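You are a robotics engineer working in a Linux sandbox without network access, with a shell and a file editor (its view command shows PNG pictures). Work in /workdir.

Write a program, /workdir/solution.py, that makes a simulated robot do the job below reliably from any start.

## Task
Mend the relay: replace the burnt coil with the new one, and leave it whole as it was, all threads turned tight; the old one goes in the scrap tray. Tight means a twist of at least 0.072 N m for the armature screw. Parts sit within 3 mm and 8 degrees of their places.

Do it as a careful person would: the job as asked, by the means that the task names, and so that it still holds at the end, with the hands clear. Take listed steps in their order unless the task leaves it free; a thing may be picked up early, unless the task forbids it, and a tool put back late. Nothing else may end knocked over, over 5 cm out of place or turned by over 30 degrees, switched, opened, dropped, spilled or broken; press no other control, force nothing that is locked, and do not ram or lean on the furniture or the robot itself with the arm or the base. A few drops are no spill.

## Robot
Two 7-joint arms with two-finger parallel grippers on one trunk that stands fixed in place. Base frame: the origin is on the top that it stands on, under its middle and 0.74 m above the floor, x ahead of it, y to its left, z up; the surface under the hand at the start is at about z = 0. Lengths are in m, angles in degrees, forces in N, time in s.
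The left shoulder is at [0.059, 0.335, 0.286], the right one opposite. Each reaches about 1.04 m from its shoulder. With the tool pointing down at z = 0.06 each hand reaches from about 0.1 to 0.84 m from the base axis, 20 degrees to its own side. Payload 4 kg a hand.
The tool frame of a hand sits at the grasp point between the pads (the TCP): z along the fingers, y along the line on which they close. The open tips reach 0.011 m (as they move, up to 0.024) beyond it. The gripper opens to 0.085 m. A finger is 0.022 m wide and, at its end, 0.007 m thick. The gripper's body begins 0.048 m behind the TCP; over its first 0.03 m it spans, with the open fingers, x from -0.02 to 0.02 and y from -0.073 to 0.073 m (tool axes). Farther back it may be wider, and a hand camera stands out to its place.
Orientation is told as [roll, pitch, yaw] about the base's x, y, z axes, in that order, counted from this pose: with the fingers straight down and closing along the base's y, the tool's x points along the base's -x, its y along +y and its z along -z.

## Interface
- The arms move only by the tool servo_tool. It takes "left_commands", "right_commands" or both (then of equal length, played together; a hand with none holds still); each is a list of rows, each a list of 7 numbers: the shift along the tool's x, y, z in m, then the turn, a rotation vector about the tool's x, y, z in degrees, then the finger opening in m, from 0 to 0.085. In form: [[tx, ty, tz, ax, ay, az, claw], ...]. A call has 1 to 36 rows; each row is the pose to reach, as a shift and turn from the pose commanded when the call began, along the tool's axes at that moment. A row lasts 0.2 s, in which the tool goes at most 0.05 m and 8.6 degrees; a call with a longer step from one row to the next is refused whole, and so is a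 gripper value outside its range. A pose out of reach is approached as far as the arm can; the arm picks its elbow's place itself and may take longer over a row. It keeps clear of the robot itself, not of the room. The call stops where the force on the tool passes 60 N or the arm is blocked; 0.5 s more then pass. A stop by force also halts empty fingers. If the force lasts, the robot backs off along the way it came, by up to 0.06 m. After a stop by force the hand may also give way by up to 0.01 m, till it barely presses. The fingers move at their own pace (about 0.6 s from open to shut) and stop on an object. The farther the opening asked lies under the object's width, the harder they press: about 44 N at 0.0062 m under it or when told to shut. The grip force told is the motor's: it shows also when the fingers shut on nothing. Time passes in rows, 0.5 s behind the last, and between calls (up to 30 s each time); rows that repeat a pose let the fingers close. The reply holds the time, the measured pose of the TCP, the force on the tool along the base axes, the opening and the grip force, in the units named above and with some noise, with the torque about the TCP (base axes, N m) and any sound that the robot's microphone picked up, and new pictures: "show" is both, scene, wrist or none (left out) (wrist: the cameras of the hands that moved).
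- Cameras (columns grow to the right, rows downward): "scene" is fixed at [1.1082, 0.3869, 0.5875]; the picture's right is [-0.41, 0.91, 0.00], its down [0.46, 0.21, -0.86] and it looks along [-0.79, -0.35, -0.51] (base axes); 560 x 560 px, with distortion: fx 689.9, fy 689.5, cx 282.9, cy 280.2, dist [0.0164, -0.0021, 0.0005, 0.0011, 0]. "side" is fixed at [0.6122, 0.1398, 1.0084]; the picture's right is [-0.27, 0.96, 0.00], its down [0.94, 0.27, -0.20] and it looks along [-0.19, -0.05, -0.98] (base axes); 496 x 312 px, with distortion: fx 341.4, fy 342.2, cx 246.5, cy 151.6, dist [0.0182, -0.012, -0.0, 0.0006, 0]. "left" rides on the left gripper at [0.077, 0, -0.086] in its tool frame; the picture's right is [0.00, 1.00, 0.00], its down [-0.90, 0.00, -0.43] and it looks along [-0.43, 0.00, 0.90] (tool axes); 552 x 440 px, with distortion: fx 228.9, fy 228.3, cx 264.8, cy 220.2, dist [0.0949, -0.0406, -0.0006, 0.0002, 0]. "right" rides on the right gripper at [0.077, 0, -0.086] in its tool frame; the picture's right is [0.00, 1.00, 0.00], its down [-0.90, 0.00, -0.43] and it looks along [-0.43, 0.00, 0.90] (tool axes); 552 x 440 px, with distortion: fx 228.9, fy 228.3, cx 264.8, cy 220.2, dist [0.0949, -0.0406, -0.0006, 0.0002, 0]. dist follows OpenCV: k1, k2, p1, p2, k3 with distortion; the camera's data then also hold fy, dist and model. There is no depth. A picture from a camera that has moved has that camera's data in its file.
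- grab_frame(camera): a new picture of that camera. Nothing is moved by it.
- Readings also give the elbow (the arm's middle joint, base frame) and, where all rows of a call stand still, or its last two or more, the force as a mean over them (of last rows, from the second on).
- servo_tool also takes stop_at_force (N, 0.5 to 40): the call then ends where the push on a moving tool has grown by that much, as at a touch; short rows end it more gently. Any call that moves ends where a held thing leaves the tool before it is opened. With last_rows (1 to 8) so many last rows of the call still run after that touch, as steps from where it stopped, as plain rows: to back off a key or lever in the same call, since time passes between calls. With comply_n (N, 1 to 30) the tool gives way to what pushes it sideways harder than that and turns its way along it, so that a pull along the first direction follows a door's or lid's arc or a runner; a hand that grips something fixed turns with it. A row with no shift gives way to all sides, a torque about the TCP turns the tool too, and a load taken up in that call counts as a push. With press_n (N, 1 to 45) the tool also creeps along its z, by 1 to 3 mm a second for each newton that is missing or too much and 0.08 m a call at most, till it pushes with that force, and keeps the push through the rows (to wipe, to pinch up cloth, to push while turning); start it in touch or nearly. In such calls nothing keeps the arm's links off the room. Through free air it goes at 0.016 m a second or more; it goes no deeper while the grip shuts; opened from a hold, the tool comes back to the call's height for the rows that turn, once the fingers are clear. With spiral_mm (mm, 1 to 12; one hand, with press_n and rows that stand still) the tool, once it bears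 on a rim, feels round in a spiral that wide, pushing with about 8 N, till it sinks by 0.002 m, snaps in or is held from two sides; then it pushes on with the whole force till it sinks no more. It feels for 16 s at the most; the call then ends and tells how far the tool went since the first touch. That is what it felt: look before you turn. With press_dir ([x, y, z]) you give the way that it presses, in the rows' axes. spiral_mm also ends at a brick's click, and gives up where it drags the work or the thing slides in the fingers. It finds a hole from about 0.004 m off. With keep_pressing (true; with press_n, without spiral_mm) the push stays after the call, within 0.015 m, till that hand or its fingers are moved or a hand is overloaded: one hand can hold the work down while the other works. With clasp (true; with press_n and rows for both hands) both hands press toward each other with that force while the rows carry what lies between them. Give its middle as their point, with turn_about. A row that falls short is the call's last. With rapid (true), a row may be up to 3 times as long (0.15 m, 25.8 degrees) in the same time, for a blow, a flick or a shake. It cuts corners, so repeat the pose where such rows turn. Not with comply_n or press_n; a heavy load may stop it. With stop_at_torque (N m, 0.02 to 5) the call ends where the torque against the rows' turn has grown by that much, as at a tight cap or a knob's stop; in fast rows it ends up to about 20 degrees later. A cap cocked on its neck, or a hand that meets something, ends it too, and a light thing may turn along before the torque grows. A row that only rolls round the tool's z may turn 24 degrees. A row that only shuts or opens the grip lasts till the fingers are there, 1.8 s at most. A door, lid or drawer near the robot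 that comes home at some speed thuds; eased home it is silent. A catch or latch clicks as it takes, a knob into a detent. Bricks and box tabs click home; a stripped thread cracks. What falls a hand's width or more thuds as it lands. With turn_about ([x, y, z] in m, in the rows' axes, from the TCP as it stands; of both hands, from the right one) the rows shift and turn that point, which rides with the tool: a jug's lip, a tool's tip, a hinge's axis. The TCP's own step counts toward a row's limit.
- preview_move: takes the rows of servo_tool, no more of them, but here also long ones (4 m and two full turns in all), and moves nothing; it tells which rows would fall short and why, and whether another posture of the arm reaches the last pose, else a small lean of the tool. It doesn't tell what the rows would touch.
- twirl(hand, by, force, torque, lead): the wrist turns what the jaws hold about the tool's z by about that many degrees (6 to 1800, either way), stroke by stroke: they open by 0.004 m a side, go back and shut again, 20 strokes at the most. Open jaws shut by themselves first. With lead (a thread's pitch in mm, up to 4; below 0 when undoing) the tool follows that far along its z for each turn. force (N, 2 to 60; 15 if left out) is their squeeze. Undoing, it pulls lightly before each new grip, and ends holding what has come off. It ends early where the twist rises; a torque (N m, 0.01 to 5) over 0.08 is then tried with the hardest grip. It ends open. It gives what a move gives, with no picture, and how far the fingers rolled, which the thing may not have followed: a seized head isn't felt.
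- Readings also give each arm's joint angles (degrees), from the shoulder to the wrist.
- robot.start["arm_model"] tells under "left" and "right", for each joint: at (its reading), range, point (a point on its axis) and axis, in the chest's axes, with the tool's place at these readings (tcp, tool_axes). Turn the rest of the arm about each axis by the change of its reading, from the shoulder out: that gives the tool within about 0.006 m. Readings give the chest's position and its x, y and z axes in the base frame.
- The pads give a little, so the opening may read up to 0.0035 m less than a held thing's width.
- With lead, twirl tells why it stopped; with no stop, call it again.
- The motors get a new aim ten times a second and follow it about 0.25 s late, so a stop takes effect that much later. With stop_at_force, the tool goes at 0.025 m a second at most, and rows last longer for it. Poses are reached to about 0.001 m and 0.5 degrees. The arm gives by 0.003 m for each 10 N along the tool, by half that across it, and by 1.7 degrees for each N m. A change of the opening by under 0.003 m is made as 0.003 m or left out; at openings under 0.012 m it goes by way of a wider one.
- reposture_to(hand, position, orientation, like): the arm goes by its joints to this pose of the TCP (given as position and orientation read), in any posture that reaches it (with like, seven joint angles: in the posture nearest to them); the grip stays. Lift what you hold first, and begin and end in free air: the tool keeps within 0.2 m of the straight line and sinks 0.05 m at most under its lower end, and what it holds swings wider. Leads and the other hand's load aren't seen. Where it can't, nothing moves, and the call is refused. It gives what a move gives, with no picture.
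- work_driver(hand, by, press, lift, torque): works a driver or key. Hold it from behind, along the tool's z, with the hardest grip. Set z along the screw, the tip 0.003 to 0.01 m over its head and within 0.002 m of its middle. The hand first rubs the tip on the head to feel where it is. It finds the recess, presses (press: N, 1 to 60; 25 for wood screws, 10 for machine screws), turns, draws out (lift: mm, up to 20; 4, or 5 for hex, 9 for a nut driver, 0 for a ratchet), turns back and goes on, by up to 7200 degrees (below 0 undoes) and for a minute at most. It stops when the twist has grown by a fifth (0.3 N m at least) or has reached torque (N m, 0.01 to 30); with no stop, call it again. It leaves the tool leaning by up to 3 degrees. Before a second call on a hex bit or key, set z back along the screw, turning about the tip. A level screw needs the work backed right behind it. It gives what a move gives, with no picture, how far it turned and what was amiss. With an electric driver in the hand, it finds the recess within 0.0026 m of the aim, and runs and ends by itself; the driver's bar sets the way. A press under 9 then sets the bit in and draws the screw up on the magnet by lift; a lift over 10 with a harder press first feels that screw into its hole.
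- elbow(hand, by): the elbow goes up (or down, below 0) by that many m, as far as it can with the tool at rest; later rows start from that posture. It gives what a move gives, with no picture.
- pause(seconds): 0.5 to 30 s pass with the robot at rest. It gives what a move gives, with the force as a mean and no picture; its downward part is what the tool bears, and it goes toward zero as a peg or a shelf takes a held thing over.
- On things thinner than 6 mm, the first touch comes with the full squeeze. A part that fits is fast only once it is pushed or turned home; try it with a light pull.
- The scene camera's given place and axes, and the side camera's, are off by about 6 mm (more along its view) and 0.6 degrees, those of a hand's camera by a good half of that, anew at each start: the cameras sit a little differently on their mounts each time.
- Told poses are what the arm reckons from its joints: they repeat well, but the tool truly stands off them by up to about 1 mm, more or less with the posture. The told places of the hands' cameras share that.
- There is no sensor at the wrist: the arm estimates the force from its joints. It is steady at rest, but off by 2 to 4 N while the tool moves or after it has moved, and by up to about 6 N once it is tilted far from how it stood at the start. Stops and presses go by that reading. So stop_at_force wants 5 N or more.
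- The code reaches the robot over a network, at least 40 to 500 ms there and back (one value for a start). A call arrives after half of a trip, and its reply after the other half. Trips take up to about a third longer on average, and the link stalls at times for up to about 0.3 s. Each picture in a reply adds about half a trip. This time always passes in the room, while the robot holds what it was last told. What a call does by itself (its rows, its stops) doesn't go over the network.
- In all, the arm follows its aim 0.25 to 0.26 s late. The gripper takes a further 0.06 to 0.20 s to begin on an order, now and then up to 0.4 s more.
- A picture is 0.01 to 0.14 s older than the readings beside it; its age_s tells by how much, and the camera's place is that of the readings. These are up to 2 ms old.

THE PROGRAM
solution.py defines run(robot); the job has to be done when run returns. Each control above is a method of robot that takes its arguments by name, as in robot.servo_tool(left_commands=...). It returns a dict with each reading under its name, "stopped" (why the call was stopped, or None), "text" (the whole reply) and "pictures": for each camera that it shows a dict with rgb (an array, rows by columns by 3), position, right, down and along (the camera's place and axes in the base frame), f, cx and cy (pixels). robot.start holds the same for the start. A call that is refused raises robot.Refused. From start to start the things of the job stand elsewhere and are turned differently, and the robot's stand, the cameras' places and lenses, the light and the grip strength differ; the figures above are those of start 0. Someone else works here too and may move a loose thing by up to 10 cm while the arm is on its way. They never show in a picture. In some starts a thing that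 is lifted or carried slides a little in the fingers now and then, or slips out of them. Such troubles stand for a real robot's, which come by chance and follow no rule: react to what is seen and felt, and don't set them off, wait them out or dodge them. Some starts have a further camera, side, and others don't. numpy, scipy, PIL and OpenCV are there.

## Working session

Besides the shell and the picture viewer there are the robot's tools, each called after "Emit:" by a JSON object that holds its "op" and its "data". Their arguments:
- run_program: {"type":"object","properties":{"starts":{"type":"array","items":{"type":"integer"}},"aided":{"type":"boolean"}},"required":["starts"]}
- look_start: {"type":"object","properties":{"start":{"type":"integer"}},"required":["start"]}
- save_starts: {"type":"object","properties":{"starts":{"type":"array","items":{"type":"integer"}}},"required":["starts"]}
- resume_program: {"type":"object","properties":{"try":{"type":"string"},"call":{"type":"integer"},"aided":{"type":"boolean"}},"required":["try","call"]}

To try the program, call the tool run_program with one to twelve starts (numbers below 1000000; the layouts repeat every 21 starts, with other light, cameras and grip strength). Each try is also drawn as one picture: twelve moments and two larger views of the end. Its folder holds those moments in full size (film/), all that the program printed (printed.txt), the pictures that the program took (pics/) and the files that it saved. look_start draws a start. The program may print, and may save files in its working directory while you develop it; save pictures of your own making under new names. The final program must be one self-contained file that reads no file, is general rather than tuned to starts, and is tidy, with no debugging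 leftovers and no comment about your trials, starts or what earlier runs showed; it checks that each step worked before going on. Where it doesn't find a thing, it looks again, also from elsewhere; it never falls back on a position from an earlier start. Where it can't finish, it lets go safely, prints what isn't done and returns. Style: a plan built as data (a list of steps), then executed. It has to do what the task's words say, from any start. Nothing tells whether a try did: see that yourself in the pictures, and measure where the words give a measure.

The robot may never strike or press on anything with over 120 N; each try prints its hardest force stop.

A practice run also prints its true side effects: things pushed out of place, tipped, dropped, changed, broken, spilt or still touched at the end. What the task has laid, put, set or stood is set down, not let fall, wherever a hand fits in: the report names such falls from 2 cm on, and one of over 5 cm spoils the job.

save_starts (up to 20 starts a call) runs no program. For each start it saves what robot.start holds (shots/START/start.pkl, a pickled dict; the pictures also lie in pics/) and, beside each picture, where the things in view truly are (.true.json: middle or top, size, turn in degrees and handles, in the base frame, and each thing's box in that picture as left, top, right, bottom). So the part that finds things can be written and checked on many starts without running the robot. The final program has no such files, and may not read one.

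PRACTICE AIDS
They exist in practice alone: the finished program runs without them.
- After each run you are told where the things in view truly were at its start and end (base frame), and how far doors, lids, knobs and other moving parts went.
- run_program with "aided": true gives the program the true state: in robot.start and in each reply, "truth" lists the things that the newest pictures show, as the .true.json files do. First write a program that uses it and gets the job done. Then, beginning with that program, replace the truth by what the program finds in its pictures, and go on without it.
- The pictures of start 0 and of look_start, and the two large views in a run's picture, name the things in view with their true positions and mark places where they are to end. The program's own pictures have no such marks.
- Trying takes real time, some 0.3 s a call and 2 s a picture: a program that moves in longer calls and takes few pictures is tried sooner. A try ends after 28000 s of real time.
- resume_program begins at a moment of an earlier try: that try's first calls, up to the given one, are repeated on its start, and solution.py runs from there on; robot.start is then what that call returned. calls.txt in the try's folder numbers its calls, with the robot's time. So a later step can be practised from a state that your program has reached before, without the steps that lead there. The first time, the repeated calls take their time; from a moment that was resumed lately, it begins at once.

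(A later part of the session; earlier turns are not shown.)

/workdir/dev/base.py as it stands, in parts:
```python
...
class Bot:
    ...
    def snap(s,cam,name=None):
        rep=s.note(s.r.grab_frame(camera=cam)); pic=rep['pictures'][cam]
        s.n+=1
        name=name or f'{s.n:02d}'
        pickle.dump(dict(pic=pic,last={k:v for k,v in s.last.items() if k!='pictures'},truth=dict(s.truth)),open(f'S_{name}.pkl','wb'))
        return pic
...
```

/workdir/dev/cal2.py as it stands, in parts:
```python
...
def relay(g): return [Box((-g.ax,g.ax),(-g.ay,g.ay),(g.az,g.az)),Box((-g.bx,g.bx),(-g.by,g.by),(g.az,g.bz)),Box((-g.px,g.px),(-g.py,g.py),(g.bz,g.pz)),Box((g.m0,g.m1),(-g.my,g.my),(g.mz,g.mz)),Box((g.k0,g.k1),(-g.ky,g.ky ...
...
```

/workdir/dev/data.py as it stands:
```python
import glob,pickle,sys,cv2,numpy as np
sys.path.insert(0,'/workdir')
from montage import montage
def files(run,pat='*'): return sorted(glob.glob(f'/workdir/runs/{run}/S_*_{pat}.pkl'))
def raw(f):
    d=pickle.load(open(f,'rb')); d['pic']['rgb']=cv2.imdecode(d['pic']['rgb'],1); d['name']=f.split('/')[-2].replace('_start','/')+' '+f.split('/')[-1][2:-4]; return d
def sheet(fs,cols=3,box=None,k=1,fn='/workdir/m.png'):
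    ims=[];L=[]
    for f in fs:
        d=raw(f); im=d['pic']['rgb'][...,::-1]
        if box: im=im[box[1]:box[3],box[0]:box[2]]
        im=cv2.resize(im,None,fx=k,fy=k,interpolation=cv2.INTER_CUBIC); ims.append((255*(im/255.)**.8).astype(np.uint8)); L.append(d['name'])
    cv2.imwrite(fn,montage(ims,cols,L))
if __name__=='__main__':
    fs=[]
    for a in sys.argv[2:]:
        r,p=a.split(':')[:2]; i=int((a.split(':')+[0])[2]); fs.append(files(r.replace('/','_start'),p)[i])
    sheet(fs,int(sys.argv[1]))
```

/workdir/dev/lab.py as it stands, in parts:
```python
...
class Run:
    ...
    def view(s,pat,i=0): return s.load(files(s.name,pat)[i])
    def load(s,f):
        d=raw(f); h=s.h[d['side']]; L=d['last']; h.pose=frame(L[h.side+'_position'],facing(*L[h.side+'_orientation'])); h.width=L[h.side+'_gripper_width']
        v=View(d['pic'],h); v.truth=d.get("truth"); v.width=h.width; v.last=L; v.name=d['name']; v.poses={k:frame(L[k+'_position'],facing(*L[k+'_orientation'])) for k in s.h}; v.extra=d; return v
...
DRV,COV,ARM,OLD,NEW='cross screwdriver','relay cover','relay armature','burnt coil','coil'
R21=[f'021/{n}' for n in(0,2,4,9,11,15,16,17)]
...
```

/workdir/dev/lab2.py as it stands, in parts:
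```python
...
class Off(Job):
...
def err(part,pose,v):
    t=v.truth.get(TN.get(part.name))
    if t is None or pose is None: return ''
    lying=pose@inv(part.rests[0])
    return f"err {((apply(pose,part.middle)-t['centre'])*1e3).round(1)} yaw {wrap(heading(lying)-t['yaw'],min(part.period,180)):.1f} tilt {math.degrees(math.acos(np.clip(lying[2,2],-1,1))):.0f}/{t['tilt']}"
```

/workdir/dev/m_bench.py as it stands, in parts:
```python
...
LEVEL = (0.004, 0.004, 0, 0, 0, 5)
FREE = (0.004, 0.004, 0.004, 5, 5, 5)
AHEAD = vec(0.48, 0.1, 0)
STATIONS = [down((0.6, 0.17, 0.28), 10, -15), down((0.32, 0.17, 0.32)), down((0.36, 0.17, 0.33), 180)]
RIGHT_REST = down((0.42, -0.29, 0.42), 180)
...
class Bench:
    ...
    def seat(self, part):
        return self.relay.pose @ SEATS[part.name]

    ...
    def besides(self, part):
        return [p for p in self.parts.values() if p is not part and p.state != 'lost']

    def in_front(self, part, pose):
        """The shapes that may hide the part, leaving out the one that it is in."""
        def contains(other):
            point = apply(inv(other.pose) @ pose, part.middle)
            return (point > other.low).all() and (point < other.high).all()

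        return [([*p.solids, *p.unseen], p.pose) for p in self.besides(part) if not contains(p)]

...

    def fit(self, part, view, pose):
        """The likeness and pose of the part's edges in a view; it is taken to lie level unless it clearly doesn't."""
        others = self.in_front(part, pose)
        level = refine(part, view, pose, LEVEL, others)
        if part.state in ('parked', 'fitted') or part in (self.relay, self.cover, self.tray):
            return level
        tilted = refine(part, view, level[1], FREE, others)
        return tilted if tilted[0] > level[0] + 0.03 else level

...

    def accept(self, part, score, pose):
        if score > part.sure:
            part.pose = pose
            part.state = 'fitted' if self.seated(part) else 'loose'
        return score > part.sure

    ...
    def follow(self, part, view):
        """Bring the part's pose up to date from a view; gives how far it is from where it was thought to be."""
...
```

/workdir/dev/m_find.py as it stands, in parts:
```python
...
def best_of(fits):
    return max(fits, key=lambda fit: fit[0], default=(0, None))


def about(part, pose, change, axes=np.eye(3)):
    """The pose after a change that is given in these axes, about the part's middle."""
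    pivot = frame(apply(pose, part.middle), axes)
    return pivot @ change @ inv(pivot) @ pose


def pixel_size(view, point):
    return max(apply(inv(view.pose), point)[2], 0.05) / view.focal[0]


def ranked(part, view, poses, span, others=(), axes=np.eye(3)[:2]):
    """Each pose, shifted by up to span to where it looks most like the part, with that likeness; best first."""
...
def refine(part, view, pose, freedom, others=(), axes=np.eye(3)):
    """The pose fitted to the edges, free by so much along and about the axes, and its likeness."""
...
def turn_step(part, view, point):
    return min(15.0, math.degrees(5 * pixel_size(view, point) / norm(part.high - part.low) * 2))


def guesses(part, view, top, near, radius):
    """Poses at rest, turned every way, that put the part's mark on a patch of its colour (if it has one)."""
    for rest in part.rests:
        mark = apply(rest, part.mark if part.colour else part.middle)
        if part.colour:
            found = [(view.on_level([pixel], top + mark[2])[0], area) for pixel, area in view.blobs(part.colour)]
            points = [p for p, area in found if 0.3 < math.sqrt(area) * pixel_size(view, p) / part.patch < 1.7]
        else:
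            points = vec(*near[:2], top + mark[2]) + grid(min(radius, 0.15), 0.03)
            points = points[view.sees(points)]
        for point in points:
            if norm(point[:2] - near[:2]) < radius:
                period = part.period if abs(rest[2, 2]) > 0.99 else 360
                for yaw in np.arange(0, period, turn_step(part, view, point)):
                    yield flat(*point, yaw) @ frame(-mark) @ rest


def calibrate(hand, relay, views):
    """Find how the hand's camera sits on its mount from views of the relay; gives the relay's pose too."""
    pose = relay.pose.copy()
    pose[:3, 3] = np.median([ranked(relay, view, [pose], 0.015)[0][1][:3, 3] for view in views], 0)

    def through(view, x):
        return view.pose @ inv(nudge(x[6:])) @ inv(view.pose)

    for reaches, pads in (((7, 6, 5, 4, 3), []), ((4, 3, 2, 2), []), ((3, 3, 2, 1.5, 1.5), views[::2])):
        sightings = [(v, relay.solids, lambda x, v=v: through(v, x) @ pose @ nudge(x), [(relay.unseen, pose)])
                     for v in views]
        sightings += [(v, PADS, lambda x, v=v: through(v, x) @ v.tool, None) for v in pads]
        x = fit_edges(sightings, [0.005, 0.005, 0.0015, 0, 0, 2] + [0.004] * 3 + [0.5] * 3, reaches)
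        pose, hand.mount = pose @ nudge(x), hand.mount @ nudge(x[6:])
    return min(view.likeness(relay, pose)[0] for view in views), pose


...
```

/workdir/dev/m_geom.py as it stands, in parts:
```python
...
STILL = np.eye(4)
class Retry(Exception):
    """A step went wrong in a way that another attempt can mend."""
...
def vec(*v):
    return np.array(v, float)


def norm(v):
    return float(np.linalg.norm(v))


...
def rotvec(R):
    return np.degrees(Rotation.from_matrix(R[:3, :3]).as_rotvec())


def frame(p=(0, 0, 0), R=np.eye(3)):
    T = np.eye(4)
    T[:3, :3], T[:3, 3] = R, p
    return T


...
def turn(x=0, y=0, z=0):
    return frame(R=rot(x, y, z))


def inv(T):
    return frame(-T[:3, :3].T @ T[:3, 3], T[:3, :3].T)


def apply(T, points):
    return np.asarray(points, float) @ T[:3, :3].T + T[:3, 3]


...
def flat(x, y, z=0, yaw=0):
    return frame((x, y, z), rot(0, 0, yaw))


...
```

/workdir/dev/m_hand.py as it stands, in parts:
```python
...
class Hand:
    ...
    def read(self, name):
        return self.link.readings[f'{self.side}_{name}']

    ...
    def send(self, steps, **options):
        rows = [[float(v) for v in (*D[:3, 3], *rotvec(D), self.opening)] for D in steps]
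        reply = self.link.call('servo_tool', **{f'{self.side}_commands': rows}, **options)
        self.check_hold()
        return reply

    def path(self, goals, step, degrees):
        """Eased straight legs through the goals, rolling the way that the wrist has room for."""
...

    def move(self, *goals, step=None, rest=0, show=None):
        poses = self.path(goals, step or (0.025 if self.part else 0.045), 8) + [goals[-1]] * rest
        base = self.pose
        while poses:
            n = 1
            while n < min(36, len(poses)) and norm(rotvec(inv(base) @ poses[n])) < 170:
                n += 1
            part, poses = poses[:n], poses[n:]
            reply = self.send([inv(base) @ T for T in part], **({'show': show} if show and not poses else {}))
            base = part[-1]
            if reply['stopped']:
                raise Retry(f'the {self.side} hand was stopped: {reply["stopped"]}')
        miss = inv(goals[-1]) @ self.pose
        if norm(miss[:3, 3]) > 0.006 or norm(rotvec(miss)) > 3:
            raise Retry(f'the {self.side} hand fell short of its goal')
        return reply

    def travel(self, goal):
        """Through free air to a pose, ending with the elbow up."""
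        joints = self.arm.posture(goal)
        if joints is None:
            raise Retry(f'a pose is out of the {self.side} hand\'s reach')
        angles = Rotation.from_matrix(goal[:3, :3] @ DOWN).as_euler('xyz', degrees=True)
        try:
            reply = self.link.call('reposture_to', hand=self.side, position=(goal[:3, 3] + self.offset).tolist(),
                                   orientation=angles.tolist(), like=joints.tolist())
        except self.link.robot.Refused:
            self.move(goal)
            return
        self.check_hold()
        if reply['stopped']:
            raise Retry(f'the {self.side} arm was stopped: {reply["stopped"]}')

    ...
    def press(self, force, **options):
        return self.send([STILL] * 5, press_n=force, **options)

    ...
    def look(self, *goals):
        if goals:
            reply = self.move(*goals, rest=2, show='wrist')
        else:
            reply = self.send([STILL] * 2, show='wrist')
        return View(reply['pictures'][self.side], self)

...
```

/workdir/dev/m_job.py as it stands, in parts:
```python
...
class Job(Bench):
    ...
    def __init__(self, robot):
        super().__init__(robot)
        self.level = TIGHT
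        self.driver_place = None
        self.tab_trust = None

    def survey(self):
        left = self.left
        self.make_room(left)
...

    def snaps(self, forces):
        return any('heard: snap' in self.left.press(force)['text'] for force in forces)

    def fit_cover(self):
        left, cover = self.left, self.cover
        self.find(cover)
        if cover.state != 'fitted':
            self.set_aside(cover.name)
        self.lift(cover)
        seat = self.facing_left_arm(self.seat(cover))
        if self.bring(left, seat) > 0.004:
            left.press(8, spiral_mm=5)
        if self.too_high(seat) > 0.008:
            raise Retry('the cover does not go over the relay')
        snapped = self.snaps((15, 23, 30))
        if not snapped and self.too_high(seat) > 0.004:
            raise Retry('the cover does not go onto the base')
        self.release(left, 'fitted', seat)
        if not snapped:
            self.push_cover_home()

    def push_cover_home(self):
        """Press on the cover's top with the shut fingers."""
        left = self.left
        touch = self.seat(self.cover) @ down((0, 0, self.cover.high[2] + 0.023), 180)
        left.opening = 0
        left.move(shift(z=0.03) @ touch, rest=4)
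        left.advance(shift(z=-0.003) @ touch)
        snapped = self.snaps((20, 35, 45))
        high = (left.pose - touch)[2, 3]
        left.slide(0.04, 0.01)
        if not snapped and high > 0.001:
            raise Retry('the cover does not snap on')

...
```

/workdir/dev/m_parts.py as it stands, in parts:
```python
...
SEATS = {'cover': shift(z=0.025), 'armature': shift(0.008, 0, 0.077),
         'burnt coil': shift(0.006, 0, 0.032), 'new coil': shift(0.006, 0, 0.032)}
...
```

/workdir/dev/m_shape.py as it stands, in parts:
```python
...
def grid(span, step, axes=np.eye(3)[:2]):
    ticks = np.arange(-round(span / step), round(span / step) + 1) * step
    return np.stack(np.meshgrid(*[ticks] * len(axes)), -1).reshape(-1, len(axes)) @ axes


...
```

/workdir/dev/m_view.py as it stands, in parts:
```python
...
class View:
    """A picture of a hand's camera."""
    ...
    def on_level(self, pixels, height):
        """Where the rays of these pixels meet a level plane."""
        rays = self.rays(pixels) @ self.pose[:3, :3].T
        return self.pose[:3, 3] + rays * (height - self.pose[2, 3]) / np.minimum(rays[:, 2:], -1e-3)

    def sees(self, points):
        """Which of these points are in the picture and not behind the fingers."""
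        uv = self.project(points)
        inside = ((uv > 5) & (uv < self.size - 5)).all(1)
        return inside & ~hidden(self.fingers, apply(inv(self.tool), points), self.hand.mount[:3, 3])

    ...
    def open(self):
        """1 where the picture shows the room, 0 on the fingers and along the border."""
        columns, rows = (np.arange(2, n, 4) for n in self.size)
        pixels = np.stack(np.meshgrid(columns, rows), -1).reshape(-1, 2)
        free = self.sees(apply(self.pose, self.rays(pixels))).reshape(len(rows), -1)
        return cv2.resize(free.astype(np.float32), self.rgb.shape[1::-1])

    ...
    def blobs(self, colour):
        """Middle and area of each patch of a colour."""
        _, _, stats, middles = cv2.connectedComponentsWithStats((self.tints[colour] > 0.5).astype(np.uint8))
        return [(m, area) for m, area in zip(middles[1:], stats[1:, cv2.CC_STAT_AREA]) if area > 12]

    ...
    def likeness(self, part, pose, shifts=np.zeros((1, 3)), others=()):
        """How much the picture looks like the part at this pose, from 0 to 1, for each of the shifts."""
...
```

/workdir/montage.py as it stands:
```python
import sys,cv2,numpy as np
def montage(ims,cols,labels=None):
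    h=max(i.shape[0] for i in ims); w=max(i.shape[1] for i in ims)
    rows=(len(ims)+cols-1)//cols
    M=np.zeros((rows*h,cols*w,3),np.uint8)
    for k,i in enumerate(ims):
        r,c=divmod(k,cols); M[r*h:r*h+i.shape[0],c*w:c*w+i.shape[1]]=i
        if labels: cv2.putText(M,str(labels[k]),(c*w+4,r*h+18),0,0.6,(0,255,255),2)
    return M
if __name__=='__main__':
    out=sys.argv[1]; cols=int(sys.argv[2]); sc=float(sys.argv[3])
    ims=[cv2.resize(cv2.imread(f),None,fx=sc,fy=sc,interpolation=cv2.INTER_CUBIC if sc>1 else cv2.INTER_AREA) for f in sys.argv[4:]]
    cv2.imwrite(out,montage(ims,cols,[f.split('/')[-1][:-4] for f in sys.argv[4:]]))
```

```bash
cd /workdir && cat dev/lab.py && ./py - <<'E'
import json,glob
for n in range(20):
    fs=glob.glob(f'shots/{n}/pics/*.true.json')+glob.glob(f'shots/{n}/*.true.json')
    d={}
    for f in fs:
        t=json.load(open(f))
        if isinstance(t,dict): t=t.get('things',t)
        for x in t: d[x['name']]=x
    c=d.get('coil'); b=d.get('kitting board')
    print(n, c and (c['centre'],c['yaw'],c['tilt']), b and (b['centre'],b.get('size'),b['yaw']), [k for k in d if k not in('coil','kitting board','relay armature','relay cover','burnt coil','cross screwdriver','scrap tray','leaflet','armature screw')])
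E
```

```text
import sys,glob,pickle,time,os
sys.path.insert(0,'/workdir/dev')
from data import *
for m in os.environ.get('MODS','geom shape view parts find').split():
    exec(compile(open(f'/workdir/dev/m_{m}.py').read(),f'/workdir/dev/m_{m}.py','exec'))
np.set_printoptions(precision=2,suppress=True,linewidth=200)
NOM=frame((.077,0,-.086),Rotation.from_matrix(np.array([[0,1,0],[-.903,0,-.43],[-.43,0,.903]]).T).as_matrix())
class FH:
    def __init__(s,side): s.side=side; s.mount=NOM.copy(); s.balance=None
class Run:
    def __init__(s,name,cal=True):
        s.name=name.replace('/','_start'); s.h={k:FH(k) for k in('left','right')}; s.relay={}
        f=f'/workdir/runs/{s.name}/cal.pkl'
        if cal and os.path.exists(f):
            for k,(M,P) in pickle.load(open(f,'rb')).items(): s.h[k].mount=M; s.relay[k]=P
    def views(s,pat): return [s.load(f) for f in files(s.name,pat)]
    def view(s,pat,i=0): return s.load(files(s.name,pat)[i])
    def load(s,f):
        d=raw(f); h=s.h[d['side']]; L=d['last']; h.pose=frame(L[h.side+'_position'],facing(*L[h.side+'_orientation'])); h.width=L[h.side+'_gripper_width']
        v=View(d['pic'],h); v.truth=d.get("truth"); v.width=h.width; v.last=L; v.name=d['name']; v.poses={k:frame(L[k+'_position'],facing(*L[k+'_orientation'])) for k in s.h}; v.extra=d; return v
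def show(items,cols=3,W=560,fn='/workdir/m.png',dot=18,gamma=.75):
    ims=[];L=[]
    for v,uvs,box in items:
        if box is None:
            a=np.vstack(uvs); a=np.clip(a,0,v.size); c=(a.min(0)+a.max(0))/2; r=(a.max(0)-a.min(0)).max()/2+10
            box=[int(max(0,c[0]-r)),int(max(0,c[1]-r)),int(c[0]+r),int(c[1]+r)]
        x0,y0,x1,y1=box; im=v.rgb[y0:y1,x0:x1,::-1]; k=W/max(im.shape[:2])
        im=cv2.resize(im,None,fx=k,fy=k,interpolation=cv2.INTER_CUBIC); im=(255*(np.clip(im,0,255)/255.)**gamma).astype(np.uint8).copy()
        for uv,col in zip(uvs,[(0,255,0),(255,0,255),(255,255,0),(0,0,255)]):
            for u in uv: cv2.circle(im,(int(((u[0]-x0+.5)*k-.5)*16),int(((u[1]-y0+.5)*k-.5)*16)),dot,col,-1,cv2.LINE_AA,4)
        ims.append(im);L.append(v.name)
    cv2.imwrite(fn,montage(ims,cols,L))
def ov(v,sol,P,sp=3,others=()): return v.project(apply(P,v.outline(sol,P,sp,others)[0]))
def tc(v,n): return vec(*v.truth[n]['centre'])
DRV,COV,ARM,OLD,NEW='cross screwdriver','relay cover','relay armature','burnt coil','coil'
R21=[f'021/{n}' for n in(0,2,4,9,11,15,16,17)]
def joint(groups,geo0,gsig,reaches=(3,2.5,2,1.5,1.5,1.5),faint=1.,gap=.003):
    """groups: list of (sig, fn(g,x)->[(view,solids,pose,others)]); returns geometry and per-group parameters"""
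    names=list(geo0); g0=np.array([geo0[k] for k in names],float); g=g0.copy(); gs=np.array([gsig.get(k,gsig.get('*',1)) for k in names],float)
    X=[np.zeros(len(s)) for s,_ in groups]; ng=len(g)
    class G:
        def __init__(s,g): s.__dict__.update(zip(names,g))
    def pts(v,sol,P,eye):
        E=[s.edges(eye,gap) for s in sol]; return np.vstack([e[0] for e in E]),np.vstack([e[1] for e in E])
    for reach in reaches:
        B=[]
        for (sig,fn),x in zip(groups,X):
            sig=np.array(sig,float); K=[]; r=[]; st=[]
            for v,sol,P,oth in fn(G(g),x):
                eye=apply(inv(P),v.pose[:3,3]); p,t=pts(v,sol,P,eye); uv=v.project(apply(P,p)); a=v.project(apply(P,p+1e-3*t))-uv; l=np.linalg.norm(a,axis=1)
                if oth is None: ok=l>.2
                else: ok=v.visible(sol,P,p,oth)&(l>.25)
                n=a[ok,::-1]*(1,-1)/l[ok,None]; K.append((ok,uv[ok],n,eye))
                if ok.any(): o,s_=v.nearest_edges(uv[ok],n,reach); r.append(o); st.append(s_)
            r=np.concatenate(r); st=np.concatenate(st); J=[]
            for i in range(ng+len(x)):
                for h in(1e-3,-1e-3):
                    gg=g.copy(); xx=x.copy()
                    if i<ng: gg[i]+=h*gs[i]
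                    else: xx[i-ng]+=h*sig[i-ng]
                    d=[]
                    for (v,sol,P,oth),(ok,uv,n,eye) in zip(fn(G(gg),xx),K):
                        p=pts(v,sol,P,eye)[0]
                        if len(p)!=len(ok): d=None; break
                        d.append(((v.project(apply(P,p[ok]))-uv)*n).sum(1))
                    if d is not None: break
                J.append(np.concatenate(d)/h if d is not None else 0*r)
            B.append((r,st,np.array(J).T,sig))
        N=ng+sum(len(x) for x in X); z=np.zeros(N)
        for it in range(6):
            H=np.eye(N); b=np.zeros(N); b[:ng]=-(g-g0)/np.maximum(gs,1e-9); o=ng; res=[]
            for (r,st,J,sig),x in zip(B,X):
                ix=np.r_[:ng,o:o+len(x)]; e=r-J@z[ix]; w=np.minimum(st/faint,1)/(1+(e/(.3*reach))**2)**2; res.append((abs(e)<.8)&(st>.3*faint))
                H[np.ix_(ix,ix)]+=J.T@(w[:,None]*J); b[ix]+=J.T@(w*r); b[o:o+len(x)]-=x/np.maximum(sig,1e-12); o+=len(x)
            z=np.linalg.solve(H,b)
        g+=z[:ng]*gs; o=ng
        for (r,st,J,sig),x in zip(B,X): x+=z[o:o+len(x)]*sig; o+=len(x)
    print('share',np.round([np.mean(a) for a in res],2)); print({k:round(float(a),2) for k,a in zip(names,g)})
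    return G(g),X
0 ([0.709, 0.01, 0.029], -149.0, 0) None []
1 ([0.71, 0.095, 0.029], 120.0, 0) None []
2 ([0.681, 0.166, 0.021], 48.0, 0) ([0.78, 0.03, 0.008], [0.2, 0.19, 0.016], 180.0) []
3 ([0.825, 0.22, 0.029], -122.0, 0) None []
4 ([0.864, 0.262, 0.024], 140.0, 16) None []
5 ([0.692, 0.152, 0.029], 61.0, 0) None []
6 ([0.691, 0.051, 0.021], -112.0, 0) None []
7 ([0.843, 0.182, 0.021], -175.0, 0) None []
8 ([0.764, 0.204, 0.024], 30.0, 16) None []
9 ([0.79, 0.258, 0.021], -97.0, 0) None []
10 ([0.647, -0.001, 0.029], -1.0, 0) None []
11 ([0.875, 0.126, 0.029], -85.0, 0) None []
12 ([0.753, 0.167, 0.029], 152.0, 0) ([0.661, 0.1, 0.008], [0.2, 0.19, 0.016], 170.0) []
13 ([0.593, 0.078, 0.024], -111.0, 16) None []
14 ([0.624, 0.076, 0.021], 51.0, 0) None []
15 ([0.794, 0.16, 0.029], -53.0, 0) None []
16 ([0.926, 0.057, 0.021], -133.0, 0) None []
17 ([0.812, 0.11, 0.024], -122.0, 16) None []
18 ([0.826, 0.061, 0.029], -95.0, 0) None []
19 ([0.813, 0.035, 0.029], 101.0, 0) None []
```

```bash
cd /workdir && cat dev/data.py | head -40; for r in 0 4 11 17; do echo $r; ls runs/021_start$r | grep -i -E "pkl" | tr '\n' ' ' | cut -c1-1500; echo; done; grep -l "Slip\|slip\|left the tool" runs/021_*/log.txt runs/021_*/printed.txt 2>/dev/null
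```

```text
import glob,pickle,sys,cv2,numpy as np
sys.path.insert(0,'/workdir')
from montage import montage
def files(run,pat='*'): return sorted(glob.glob(f'/workdir/runs/{run}/S_*_{pat}.pkl'))
def raw(f):
    d=pickle.load(open(f,'rb')); d['pic']['rgb']=cv2.imdecode(d['pic']['rgb'],1); d['name']=f.split('/')[-2].replace('_start','/')+' '+f.split('/')[-1][2:-4]; return d
def sheet(fs,cols=3,box=None,k=1,fn='/workdir/m.png'):
    ims=[];L=[]
    for f in fs:
        d=raw(f); im=d['pic']['rgb'][...,::-1]
        if box: im=im[box[1]:box[3],box[0]:box[2]]
        im=cv2.resize(im,None,fx=k,fy=k,interpolation=cv2.INTER_CUBIC); ims.append((255*(im/255.)**.8).astype(np.uint8)); L.append(d['name'])
    cv2.imwrite(fn,montage(ims,cols,L))
if __name__=='__main__':
    fs=[]
    for a in sys.argv[2:]:
        r,p=a.split(':')[:2]; i=int((a.split(':')+[0])[2]); fs.append(files(r.replace('/','_start'),p)[i])
    sheet(fs,int(sys.argv[1]))
0
S_001_survey_near.pkl S_002_survey_far.pkl S_003_cal0.pkl S_004_cal1.pkl S_005_cal2.pkl S_006_cal3.pkl S_007_cal4.pkl S_008_pre_cov.pkl S_009_at_cov.pkl S_010_grip_cov.pkl S_011_held_cov.pkl S_012_low_cov.pkl S_013_put_cov.pkl S_014_parked_cov.pkl S_015_rcal0.pkl S_016_rcal1.pkl S_017_rcal2.pkl S_018_rcal3.pkl S_019_rcal4.pkl S_020_drv_far.pkl S_021_pre_drv.pkl S_022_at_drv.pkl S_023_grip_drv.pkl S_024_held_drv.pkl S_025_give.pkl S_026_pre_take.pkl S_027_tip0.pkl S_028_ltip.pkl S_029_tip90.pkl S_030_lost_left.pkl S_031_lost_right.pkl S_032_lost.pkl S_033_drv_far.pkl S_034_pre_drv.pkl S_035_at_drv.pkl S_036_grip_drv.pkl S_037_held_drv.pkl S_038_give.pkl S_039_pre_take.pkl cal.pkl 

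4
S_001_survey_near.pkl S_002_survey_far.pkl S_003_cal0.pkl S_004_cal1.pkl S_005_cal2.pkl S_006_cal3.pkl S_007_cal4.pkl S_008_pre_cov.pkl S_009_at_cov.pkl S_010_grip_cov.pkl S_011_held_cov.pkl S_012_low_cov.pkl S_013_put_cov.pkl S_014_parked_cov.pkl S_015_rcal0.pkl S_016_rcal1.pkl S_017_rcal2.pkl S_018_rcal3.pkl S_019_rcal4.pkl S_020_drv_far.pkl S_021_pre_drv.pkl S_022_at_drv.pkl S_023_grip_drv.pkl S_024_held_drv.pkl S_025_give.pkl S_026_pre_take.pkl S_027_tip0.pkl S_028_ltip.pkl S_029_tip90.pkl S_030_tip-90.pkl S_031_over.pkl S_032_hover0.pkl S_033_seated0.pkl S_034_hover1.pkl S_035_seated1.pkl S_036_hover7.pkl S_037_hover12.pkl S_038_seated12.pkl S_039_ltip_after.pkl S_040_pre_back.pkl S_041_back.pkl S_042_low_drv.pkl S_043_put_drv.pkl S_044_laid.pkl S_045_loose.pkl S_046_pre_arm.pkl S_047_at_arm.pkl S_048_grip_arm.pkl S_049_held_arm.pkl S_050_low_arm.pkl S_051_put_arm.pkl S_052_bare.pkl S_053_pre_old.pkl S_054_at_old.pkl S_055_grip_old.pkl S_056_held_old.pkl S_057_over_tray.pkl S_058_low_old.pkl S_059_put_old.pkl S_060_in_tray.pkl S_061_new_far.pkl S_062_pre_new.pkl S_063_at_new.pkl S_064_grip_new.pkl S_065_held_new.pkl S_066_low_new.pkl S_067_put_new.pkl S_068_tabs0.pkl S_069_tabs1.pkl S_070_tabs2.pkl S_071_pre_new.pkl S_072_at_new.pkl S_073_grip_new.pkl S_074_held_new.pkl S_075_new_over.pkl S_076_new_seated.pkl S_077_new_side.pkl S_078_arm_far.pkl S_079_pre_arm.pkl S_080_at_arm.pkl S_081_grip_arm.pkl S_082_held_arm.pkl S_083_arm_over.pkl S_084_low_arm.pkl S_085_put_arm.pkl

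11
S_001_survey_near.pkl S_002_survey_far.pkl S_003_cal0.pkl S_004_cal1.pkl S_005_cal2.pkl S_006_cal3.pkl S_007_cal4.pkl S_008_pre_cov.pkl S_009_at_cov.pkl S_010_grip_cov.pkl S_011_held_cov.pkl S_012_low_cov.pkl S_013_put_cov.pkl S_014_parked_cov.pkl S_015_rcal0.pkl S_016_rcal1.pkl S_017_rcal2.pkl S_018_rcal3.pkl S_019_rcal4.pkl S_020_drv_far.pkl S_021_pre_drv.pkl S_022_at_drv.pkl S_023_grip_drv.pkl S_024_held_drv.pkl S_025_give.pkl S_026_pre_take.pkl S_027_tip0.pkl S_028_ltip.pkl S_029_tip90.pkl S_030_tip-90.pkl S_031_over.pkl S_032_hover0.pkl S_033_seated0.pkl S_034_hover1.pkl S_035_seated1.pkl S_036_hover7.pkl S_037_hover12.pkl S_038_seated12.pkl S_039_ltip_after.pkl S_040_pre_back.pkl S_041_back.pkl S_042_low_drv.pkl S_043_put_drv.pkl S_044_laid.pkl S_045_loose.pkl S_046_pre_arm.pkl S_047_at_arm.pkl S_048_grip_arm.pkl S_049_held_arm.pkl S_050_low_arm.pkl S_051_put_arm.pkl S_052_bare.pkl S_053_pre_old.pkl S_054_at_old.pkl S_055_grip_old.pkl S_056_held_old.pkl S_057_over_tray.pkl S_058_low_old.pkl S_059_put_old.pkl S_060_in_tray.pkl S_061_new_far.pkl S_062_pre_new.pkl S_063_at_new.pkl S_064_grip_new.pkl S_065_held_new.pkl S_066_lost_left.pkl S_067_lost_right.pkl S_068_lost.pkl cal.pkl 

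17
S_001_survey_near.pkl S_002_survey_far.pkl S_003_cal0.pkl S_004_cal1.pkl S_005_cal2.pkl S_006_cal3.pkl S_007_cal4.pkl S_008_pre_cov.pkl S_009_at_cov.pkl S_010_grip_cov.pkl S_011_held_cov.pkl S_012_low_cov.pkl S_013_put_cov.pkl S_014_parked_cov.pkl S_015_rcal0.pkl S_016_rcal1.pkl S_017_rcal2.pkl S_018_rcal3.pkl S_019_rcal4.pkl S_020_drv_far.pkl S_021_pre_drv.pkl S_022_at_drv.pkl S_023_grip_drv.pkl S_024_held_drv.pkl S_025_give.pkl S_026_pre_take.pkl S_027_tip0.pkl S_028_ltip.pkl S_029_tip90.pkl S_030_tip-90.pkl S_031_over.pkl S_032_hover0.pkl S_033_seated0.pkl S_034_hover1.pkl S_035_seated1.pkl S_036_hover7.pkl S_037_hover12.pkl S_038_seated12.pkl S_039_ltip_after.pkl S_040_pre_back.pkl S_041_back.pkl S_042_low_drv.pkl S_043_put_drv.pkl S_044_laid.pkl S_045_loose.pkl S_046_pre_arm.pkl S_047_at_arm.pkl S_048_grip_arm.pkl S_049_held_arm.pkl S_050_lost_left.pkl S_051_lost_right.pkl S_052_lost.pkl S_053_lost0.pkl S_054_lost1.pkl S_055_loose.pkl S_056_pre_arm.pkl S_057_at_arm.pkl S_058_grip_arm.pkl S_059_held_arm.pkl cal.pkl 

runs/021_start9/printed.txt
```

```bash
cd /workdir && python - <<'E'
import re
def sub(f,a,b):
    s=open(f).read(); assert s.count(a)==1,(f,a,s.count(a)); open(f,'w').write(s.replace(a,b))
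s=open('dev/m_find.py').read()
i=s.index('def guesses'); j=s.index('def calibrate')
s=s[:i]+'''def guesses(part, rest, view, top, near, radius):
    """Poses in this rest, turned every way, that put the part's mark on a patch of its colour (if it has one)."""
    mark = apply(rest, part.mark if part.colour else part.middle)
    if part.colour:
        found = [(view.on_level([pixel], top + mark[2])[0], area) for pixel, area in view.blobs(part.colour)]
        points = [p for p, area in found if 0.3 < math.sqrt(area) * pixel_size(view, p) / part.patch < 1.7]
    else:
        points = vec(*near[:2], top + mark[2]) + grid(min(radius, 0.15), 0.03)
        points = points[view.sees(points)]
    period = part.period if abs(rest[2, 2]) > 0.99 else 360
    return [flat(*point, yaw) @ frame(-mark) @ rest for point in points if norm(point[:2] - near[:2]) < radius
            for yaw in np.arange(0, period, turn_step(part, view, point))]


'''+s[j:]
open('dev/m_find.py','w').write(s)
s=open('dev/m_bench.py').read()
i=s.index('    def fit(self'); j=s.index('    def accept(')
s=s[:i]+'''    def may_lean(self, part):
        return part.state in ('loose', 'lost') and part not in (self.relay, self.cover, self.tray)

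    def fit(self, part, view, pose):
        """The likeness and pose of the part's edges in a view; it leans no other way unless it clearly does."""
        others = self.in_front(part, pose)
        level = refine(part, view, pose, LEVEL, others)
        if not self.may_lean(part):
            return level
        tilted = refine(part, view, level[1], FREE, others)
        return tilted if tilted[0] > level[0] + 0.03 else level

    def match(self, part, view, pose):
        """The likeness and pose of the part in a view, close to this pose."""
        others, step = self.in_front(part, pose), turn_step(part, view, apply(pose, part.middle))
        turned = [about(part, pose, turn(z=step * i)) for i in range(-2, 3)]
        starts = [pose, ranked(part, view, turned, 0.012, others)[0][1]]
        found = best_of(self.fit(part, view, start) for start in starts)
        if self.may_lean(part) and part is not self.driver:
            leaning = [about(part, start, lean) for start in turned for lean in LEANS]
            leaning = best_of(self.fit(part, view, start) for _, start in ranked(part, view, leaning, 0.012, others)[:3])
            if leaning[0] > found[0] + 0.05:
                return leaning
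        return found

    def search(self, part, view, near, radius, wrong=()):
        """The likeness and pose of what looks most like the part in a view, away from places known to be wrong."""
        taken = np.vstack([AHEAD + 9, *(apply(p.pose, p.points) for p in self.besides(part) if p is not self.relay)])
        found = []
        for rest in part.rests:
            poses, tried, fits = guesses(part, rest, view, self.top, near, radius), [*wrong] * 3, []
            if rest is STILL and part.colour and part.name in SEATS:
                poses.append(self.seat(part))
            for _, pose in ranked(part, view, poses, 0.015):
                centre = apply(pose, part.middle)
                if (np.linalg.norm(taken - centre, axis=1).min() > 0.01
                        and sum(norm(centre - other) < 0.03 for other in tried) < 3):
                    tried.append(centre)
                    fits.append(self.fit(part, view, pose))
                if len(fits) == 6:
                    break
            score, pose = best_of(fits)
            if score > 0.5 * part.sure:
                score, pose = self.match(part, view, pose)
            found.append((score * (1 if rest is part.rests[0] else 0.85), pose))
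        return best_of(found)

'''+s[j:]
s=s.replace("FREE = (0.004, 0.004, 0.004, 5, 5, 5)\n","FREE = (0.004, 0.004, 0.004, 5, 5, 5)\nLEANS = [turn(14 * math.cos(a), 14 * math.sin(a)) for a in np.arange(8) * np.pi / 4]\n")
open('dev/m_bench.py','w').write(s)
E
cat > t1.py <<'E'
from lab2 import *
import time
for n in (1,8,9,10,11,12,13):
    v,b=load('024/4',n); c=b.coil; c.state='loose' if n>8 else 'lost'
    if n<9: b.relay.pose=load('024/4',9)[1].relay.pose; v.hand.mount=load('024/4',9)[0].hand.mount
    t=time.time(); s,P=b.search(c,v,AHEAD,.6); print(v.name,f'{s:.2f}',err(c,P,v),f'{time.time()-t:.1f}s')
for r in R21:
    R=Run(r); b=Off(); b.relay.pose=R.relay['left']; b.relay.state='loose'
    for pat in('survey_far','new_far','pre_new','at_new','lost','lost_left'):
        if not files(R.name,pat): continue
        v=R.view(pat); c=b.coil; c.state='loose'
        if not isinstance(v.truth,dict) or NEW not in v.truth: continue
        t=time.time(); s,P=b.search(c,v,AHEAD,.6); print(v.name,f'{s:.2f}',err(c,P,v),f'{time.time()-t:.1f}s')
E
./py t1.py
```

```text
024/4 001_survey 0.59 err [ 6.1  2.1 -4. ] yaw 7.4 tilt 13/16 2.0s
024/4 008_measure 0.61 err [ 7.6  3.1 -2. ] yaw 12.0 tilt 7/16 2.3s
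024/4 009_pick 0.52 err [ 1.  -0.6 -2.4] yaw -2.3 tilt 15/16 3.1s
024/4 010_pick 0.72 err [ 5.7 -1.8 -2.6] yaw 4.7 tilt 18/16 4.0s
024/4 011_pick 0.75 err [ 1.9 -0.3 -1.3] yaw -1.5 tilt 16/16 3.4s
024/4 012_pick 0.73 err [ 5.1 -1.7 -1.9] yaw 11.0 tilt 13/16 4.4s
024/4 013_pick 0.64 err [ 3.8 -1.9 -2.6] yaw 0.1 tilt 14/16 6.1s
021/0 002_survey_far 0.77 err [ 4.3 -1.  -9. ] yaw -1.1 tilt 10/0 1.8s
021/0 032_lost 0.67 err [ 7.2 -1.1 -8.7] yaw 13.9 tilt 0/0 2.5s
021/0 030_lost_left 0.37 err [-254.1   57.9   23.3] yaw -30.7 tilt 0/0 2.5s
021/2 002_survey_far 0.60 err [ 1.1 -1.2 -0.3] yaw -4.5 tilt 2/0 2.8s
021/2 061_new_far 0.59 err [ 0.4 -0.5  0.2] yaw 2.0 tilt 0/0 2.7s
021/2 062_pre_new 0.64 err [ 0.8 -0.8  0.2] yaw -0.8 tilt 0/0 2.9s
021/2 063_at_new 0.68 err [ 0.8 -0.3  0.2] yaw -0.2 tilt 0/0 4.8s
021/4 002_survey_far 0.63 err [ 3.7  2.7 -3. ] yaw 9.9 tilt 14/16 2.6s
021/4 061_new_far 0.54 err [ 0.8  0.1 -2.8] yaw 5.3 tilt 15/16 2.8s
021/4 062_pre_new 0.58 err [ 4.4  5.1 -4.5] yaw -13.4 tilt 1/16 2.8s
021/4 063_at_new 0.00 err [-322.5 -156.9   29. ] yaw 40.3 tilt 0/16 0.1s
021/9 002_survey_far 0.56 err [-0.3 -0.6 -0.3] yaw 6.2 tilt 0/0 1.8s
021/9 075_new_far 0.00 err [-397.1 -201.3   31.7] yaw 7.1 tilt 0/0 0.1s
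021/9 076_pre_new 0.00 err [-398.6 -202.9   31.7] yaw 7.1 tilt 0/0 0.1s
021/9 077_at_new 0.69 err [-0.5  0.2 -0.3] yaw -1.1 tilt 0/0 2.9s
021/9 033_lost 0.32 err [-333.4 -506.7   -0.3] yaw 20.8 tilt 166/0 2.3s
021/9 031_lost_left 0.33 err [-383.6 -188.8   31.7] yaw 7.0 tilt 0/0 3.0s
021/11 002_survey_far 0.73 err [ 6.  -0.4 -8.5] yaw -2.6 tilt 0/0 1.9s
021/11 061_new_far 0.66 err [ 1.3 -0.  -8.5] yaw 1.3 tilt 0/0 2.2s
021/11 062_pre_new 0.00 err [-334.5  -21.5   23.5] yaw -4.8 tilt 0/0 0.2s
021/11 063_at_new 0.00 err [-334.   -21.    23.5] yaw -4.8 tilt 0/0 0.1s
021/11 068_lost 0.34 err [-273.    85.5   -8.8] yaw -20.0 tilt 89/92 2.5s
021/11 066_lost_left 0.64 err [ 0.4 -5.1 -8.6] yaw -1.6 tilt 90/92 2.1s
021/15 002_survey_far 0.60 err [ 5.2  0.5 -8.1] yaw 6.5 tilt 0/0 2.0s
021/15 061_new_far 0.00 err [-303.1  -54.6   23.9] yaw -37.0 tilt 0/0 0.2s
021/15 062_pre_new 0.00 err [-303.9  -55.5   23.9] yaw -37.0 tilt 0/0 0.1s
021/15 063_at_new 0.77 err [-0.9  0.1 -1.4] yaw -0.4 tilt 0/0 3.6s
021/16 002_survey_far 0.55 err [-2.1  1.3 -0.2] yaw -1.8 tilt 0/0 1.7s
021/16 061_new_far 0.65 err [-0.6  1.1 -0.2] yaw 0.9 tilt 0/0 1.9s
021/16 062_pre_new 0.56 err [ 0.7  0.8 -2.2] yaw -5.4 tilt 0/0 2.2s
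021/16 068_at_new 0.00 err [-454.9  -50.4   31.8] yaw 39.2 tilt 0/0 0.2s
021/16 065_lost 0.20 err [-343.9 -364.4   -0.2] yaw 25.0 tilt 0/0 1.2s
021/16 063_lost_left 0.60 err [-0.9  0.8 -0.2] yaw 0.6 tilt 0/0 2.9s
021/17 002_survey_far 0.57 err [ 4.5 -1.3 -3. ] yaw -12.1 tilt 14/16 2.6s
021/17 052_lost 0.18 err [-406.5  -23.6   29. ] yaw 31.3 tilt 0/16 0.2s
021/17 050_lost_left 0.20 err [-404.6  -41.3   29. ] yaw 31.9 tilt 0/16 0.2s
```

```bash
cd /workdir && python - <<'E'
def sub(f,a,b):
    s=open(f).read(); assert s.count(a)==1,(f,a,s.count(a)); open(f,'w').write(s.replace(a,b))
sub('dev/m_bench.py','''            leaning = [about(part, start, lean) for start in turned for lean in LEANS]
''','''            ray = apply(found[1], part.middle) - view.pose[:3, 3]
            for rise in (0.008, 0.004, -0.004, -0.008):
                start = frame(ray * rise / ray[2]) @ found[1]
                if apply(start, part.points)[:, 2].min() > self.top - 0.002:
                    found = best_of([found, refine(part, view, start, LEVEL, others)])
            leaning = [about(part, start, lean) for start in turned for lean in LEANS]
''')
E
cat > t2.py <<'E'
from lab2 import *
import time
def chain(b,vs):
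    c=b.coil; c.state='lost'; s,P=b.search(c,vs[0],AHEAD,.6); print(vs[0].name,f'{s:.2f}',err(c,P,vs[0])); c.pose=P; c.state='loose'
    for v in vs[1:]:
        try: d=b.follow(c,v); print('   ',v.name,f'{v.likeness(c,c.pose)[0]:.2f} d {d*1e3:.0f}',err(c,c.pose,v))
        except Retry as e: print('   ',v.name,e); c.state='loose'
b=load('024/4',9)[1]; vs=[load('024/4',n)[0] for n in (8,9,10,13)]; vs[0].hand.mount=vs[1].hand.mount; chain(b,vs)
for r in R21:
    R=Run(r); b=Off(); b.relay.pose=R.relay['left']; b.relay.state='loose'
    vs=[R.view(p) for p in('survey_far','new_far','pre_new','at_new') if files(R.name,p)]
    chain(b,vs)
E
./py t2.py
```

```text
024/4 008_measure 0.61 err [ 7.6  3.1 -2. ] yaw 12.0 tilt 7/16
    024/4 009_pick 0.48 d 6 err [ 1.8  1.7 -2. ] yaw 11.0 tilt 7/16
    024/4 010_pick 0.69 d 2 err [ 3.3  0.2 -1.6] yaw 10.0 tilt 12/16
    024/4 013_pick 0.61 d 3 err [ 3.1 -1.1 -0.7] yaw 4.6 tilt 14/16
021/0 002_survey_far 0.77 err [ 4.3 -1.  -9. ] yaw -1.1 tilt 10/0
021/2 002_survey_far 0.60 err [ 1.1 -1.2 -0.3] yaw -4.5 tilt 2/0
    021/2 061_new_far 0.61 d 5 err [-0.7 -0.4  4.5] yaw 1.0 tilt 0/0
    021/2 062_pre_new 0.64 d 4 err [ 0.7 -0.8  0.5] yaw -0.7 tilt 0/0
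    021/2 063_at_new 0.68 d 0 err [ 0.6 -0.4  0.5] yaw -0.4 tilt 0/0
021/4 002_survey_far 0.63 err [ 3.7  2.7 -3. ] yaw 9.9 tilt 14/16
    021/4 061_new_far 0.54 d 4 err [ 1.4 -0.6 -3. ] yaw 7.4 tilt 14/16
    021/4 062_pre_new 0.59 d 2 err [ 0.   0.6 -3. ] yaw 5.3 tilt 14/16
    021/4 063_at_new 0.71 d 1 err [-0.7  1.3 -3. ] yaw 7.3 tilt 14/16
021/9 002_survey_far 0.56 err [-0.3 -0.6 -0.3] yaw 6.2 tilt 0/0
    021/9 075_new_far 0.59 d 4 err [0.5 0.1 3.7] yaw 0.1 tilt 0/0
    021/9 076_pre_new 0.54 d 0 err [0.4 0.  3.7] yaw -0.8 tilt 0/0
    021/9 077_at_new 0.69 d 4 err [-0.5  0.2 -0.3] yaw -1.3 tilt 0/0
021/11 002_survey_far 0.73 err [ 6.  -0.4 -8.5] yaw -2.6 tilt 0/0
    021/11 061_new_far 0.72 d 1 err [ 6.5 -0.4 -8.5] yaw 8.9 tilt 14/0
    021/11 062_pre_new 0.71 d 9 err [ 3.5  0.2 -0.5] yaw 8.9 tilt 14/0
    021/11 063_at_new 0.77 d 3 err [1.3 0.3 2. ] yaw 6.1 tilt 9/0
021/15 002_survey_far 0.60 err [ 5.2  0.5 -8.1] yaw 6.5 tilt 0/0
    021/15 061_new_far 0.65 d 9 err [ 0.3  0.1 -0.1] yaw -1.8 tilt 0/0
    021/15 062_pre_new 0.68 d 4 err [-0.8 -0.2  3.9] yaw -0.0 tilt 0/0
    021/15 063_at_new 0.77 d 5 err [-0.8  0.1 -1.2] yaw -0.5 tilt 0/0
021/16 002_survey_far 0.55 err [-2.1  1.3 -0.2] yaw -1.8 tilt 0/0
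    021/16 061_new_far 0.64 d 1 err [-0.6  1.1 -0.2] yaw -0.6 tilt 0/0
    021/16 062_pre_new 0.56 d 53 err [ 0.7  0.8 -2.2] yaw -5.4 tilt 0/0
    021/16 068_at_new 0.67 d 1 err [ 0.2  0.6 -2.2] yaw 2.5 tilt 0/0
021/17 002_survey_far 0.57 err [ 4.5 -1.3 -3. ] yaw -12.1 tilt 14/16
```

```bash
cd /workdir && python - <<'E'
s=open('dev/m_bench.py').read()
i=s.index('    def match(self'); j=s.index('    def search(')
s=s[:i]+'''    def match(self, part, view, pose):
        """The likeness and pose of the part in a view, close to this pose. A loose one may be raised or propped up."""
        others, centre = self.in_front(part, pose), apply(pose, part.middle)
        kinds, starts = [[pose]], [pose]
        if self.may_lean(part) and part is not self.driver:
            plumb, ray = about(part, pose, turn(*lean_of(pose))), centre - view.pose[:3, 3]
            foot = apply(plumb, part.points)[:, 2].min() - self.top
            low, between, high = (frame(ray * (height - foot) / ray[2]) @ plumb for height in (0, 0.004, 0.008))
            kinds += [[low], [high]] + [[about(part, between, lean) for lean in LEANS[i::2]] for i in (0, 1)]
        step = turn_step(part, view, centre)
        for kind in kinds:
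            turned = [about(part, start, turn(z=step * i)) for start in kind for i in range(-2, 3)]
            starts.append(ranked(part, view, turned, 0.012, others)[0][1])
        fits = [self.fit(part, view, start) for start in starts]
        return max(fits, key=lambda fit: fit[0] - 0.005 * min(norm(lean_of(fit[1])), 14))

'''+s[j:]
open('dev/m_bench.py','w').write(s)
s=open('dev/m_find.py').read()
s=s.replace('''def pixel_size(''','''def lean_of(pose):
    """The rotation vector that brings the pose's most upright axis to plumb."""
    axis = pose[:3, abs(pose[2, :3]).argmax()]
    return np.degrees(np.cross(axis * np.sign(axis[2]), (0, 0, 1)))


def pixel_size(''',1)
open('dev/m_find.py','w').write(s)
E
./py t2.py
```

```text
024/4 008_measure 0.61 err [ 7.6  3.1 -2. ] yaw 12.0 tilt 7/16
    024/4 009_pick 0.48 d 6 err [ 1.8  1.7 -2. ] yaw 11.0 tilt 7/16
    024/4 010_pick 0.74 d 3 err [0.5 0.4 0.6] yaw 0.0 tilt 16/16
    024/4 013_pick 0.60 d 1 err [0.8 0.5 0.6] yaw 0.1 tilt 16/16
021/0 002_survey_far 0.75 err [-0.   0.3 -4.3] yaw 1.0 tilt 10/0
021/2 002_survey_far 0.60 err [ 1.1 -1.2 -0.3] yaw -4.5 tilt 2/0
    021/2 061_new_far 0.60 d 1 err [ 0.4 -0.5  0.2] yaw 2.9 tilt 0/0
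    021/2 062_pre_new 0.65 d 0 err [ 0.8 -0.8  0.2] yaw 0.2 tilt 0/0
    021/2 063_at_new 0.69 d 0 err [ 0.8 -0.3  0.2] yaw -0.1 tilt 0/0
021/4 002_survey_far 0.53 err [-2.4  2.   5. ] yaw 25.1 tilt 0/16
    021/4 061_new_far 0.53 d 5 err [0.3 0.  1. ] yaw 13.1 tilt 14/16
    021/4 062_pre_new 0.57 d 9 err [ 4.4  5.  -4.9] yaw -1.8 tilt 1/16
    021/4 063_at_new 0.60 d 3 err [ 2.5  3.4 -3. ] yaw 4.2 tilt 0/16
021/9 002_survey_far 0.56 err [-0.3 -0.6 -0.3] yaw 6.2 tilt 0/0
    021/9 075_new_far 0.58 d 8 err [ 0.1 -0.2  7.7] yaw -2.4 tilt 0/0
    021/9 076_pre_new 0.54 d 8 err [ 0.1 -0.  -0.3] yaw -1.0 tilt 0/0
    021/9 077_at_new 0.69 d 1 err [0.  0.1 1.1] yaw -0.7 tilt 0/0
021/11 002_survey_far 0.73 err [ 6.  -0.4 -8.5] yaw -2.6 tilt 0/0
    021/11 061_new_far 0.67 d 10 err [-0.8 -0.  -0.5] yaw 0.1 tilt 0/0
    021/11 062_pre_new 0.84 d 0 err [-1.   0.4 -0.5] yaw 1.1 tilt 0/0
    021/11 063_at_new 0.83 d 2 err [-1.4  0.5  1.1] yaw 0.6 tilt 0/0
021/15 002_survey_far 0.60 err [ 5.2  0.5 -8.1] yaw 6.5 tilt 0/0
    021/15 061_new_far 0.65 d 9 err [ 0.2  0.2 -0.1] yaw -2.1 tilt 0/0
    021/15 062_pre_new 0.67 d 1 err [-0.5 -0.1 -0.1] yaw -0.5 tilt 0/0
    021/15 063_at_new 0.77 d 1 err [-0.9  0.1 -1.4] yaw -0.4 tilt 0/0
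021/16 002_survey_far 0.55 err [-2.1  1.3 -0.2] yaw -1.8 tilt 0/0
    021/16 061_new_far 0.64 d 1 err [-0.6  1.1 -0.2] yaw -0.6 tilt 0/0
    021/16 062_pre_new 0.56 d 53 err [ 0.7  0.8 -2.2] yaw -5.4 tilt 0/0
    021/16 068_at_new 0.69 d 2 err [-0.2  0.9 -0.2] yaw 1.0 tilt 0/0
021/17 002_survey_far 0.58 err [-2.1 -1.4  1. ] yaw -41.8 tilt 14/16
```

```bash
cd /workdir && python - <<'E'
def sub(f,a,b):
    s=open(f).read(); assert s.count(a)==1,(f,a,s.count(a)); open(f,'w').write(s.replace(a,b))
s=open('dev/m_hand.py').read()
i=s.index('    def move(self'); j=s.index('    def travel(')
s=s[:i]+'''    def play(self, poses, show):
        base = self.pose
        while poses:
            n = 1
            while n < min(36, len(poses)) and norm(rotvec(inv(base) @ poses[n])) < 170:
                n += 1
            rows, poses = poses[:n], poses[n:]
            reply = self.send([inv(base) @ T for T in rows], **({'show': show} if show and not poses else {}))
            base = rows[-1]
            if reply['stopped']:
                raise Retry(f'the {self.side} hand was stopped: {reply["stopped"]}')

    def move(self, *goals, step=None, rest=0, show=None):
        """Through the goals, and once more to the last one if the hand ends off it."""
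        for way in (goals, goals[-1:]):
            self.play(self.path(way, step or (0.025 if self.part else 0.045), 8) + [goals[-1]] * rest, show)
            miss = inv(goals[-1]) @ self.pose
            if norm(miss[:3, 3]) < 0.006 and norm(rotvec(miss)) < 3:
                return
        raise Retry(f'the {self.side} hand fell short of its goal')

'''+s[j:]
open('dev/m_hand.py','w').write(s)
sub('dev/m_hand.py','''            reply = self.move(*goals, rest=2, show='wrist')
        else:
            reply = self.send([STILL] * 2, show='wrist')
        return View(reply['pictures'][self.side], self)''','''            self.move(*goals, rest=2, show='wrist')
        else:
            self.send([STILL] * 2, show='wrist')
        return View(self.link.readings['pictures'][self.side], self)''')
sub('dev/m_job.py','''        self.tab_trust = None

    def survey''','''        self.tab_trust = None
        self.snapped = False

    def survey''')
sub('dev/m_job.py','''    def snaps(self, forces):
        return any('heard: snap' in self.left.press(force)['text'] for force in forces)

    def fit_cover(self):
        left, cover = self.left, self.cover
''','''    def snap(self, forces):
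        self.snapped = any('heard: snap' in self.left.press(force)['text'] for force in forces)

    def fit_cover(self):
        left, cover = self.left, self.cover
        if self.snapped:
            return
''')
sub('dev/m_job.py','''        snapped = self.snaps((15, 23, 30))
        if not snapped and self''','''        self.snap((15, 23, 30))
        if not self.snapped and self''')
sub('dev/m_job.py','''        if not snapped:
''','''        if not self.snapped:
''')
sub('dev/m_job.py','''        snapped = self.snaps((20, 35, 45))''','''        self.snap((20, 35, 45))''')
sub('dev/m_job.py','''        if not snapped and high''','''        if not self.snapped and high''')
E
./mk d_log.py
```

```text
1753 solution.py
```

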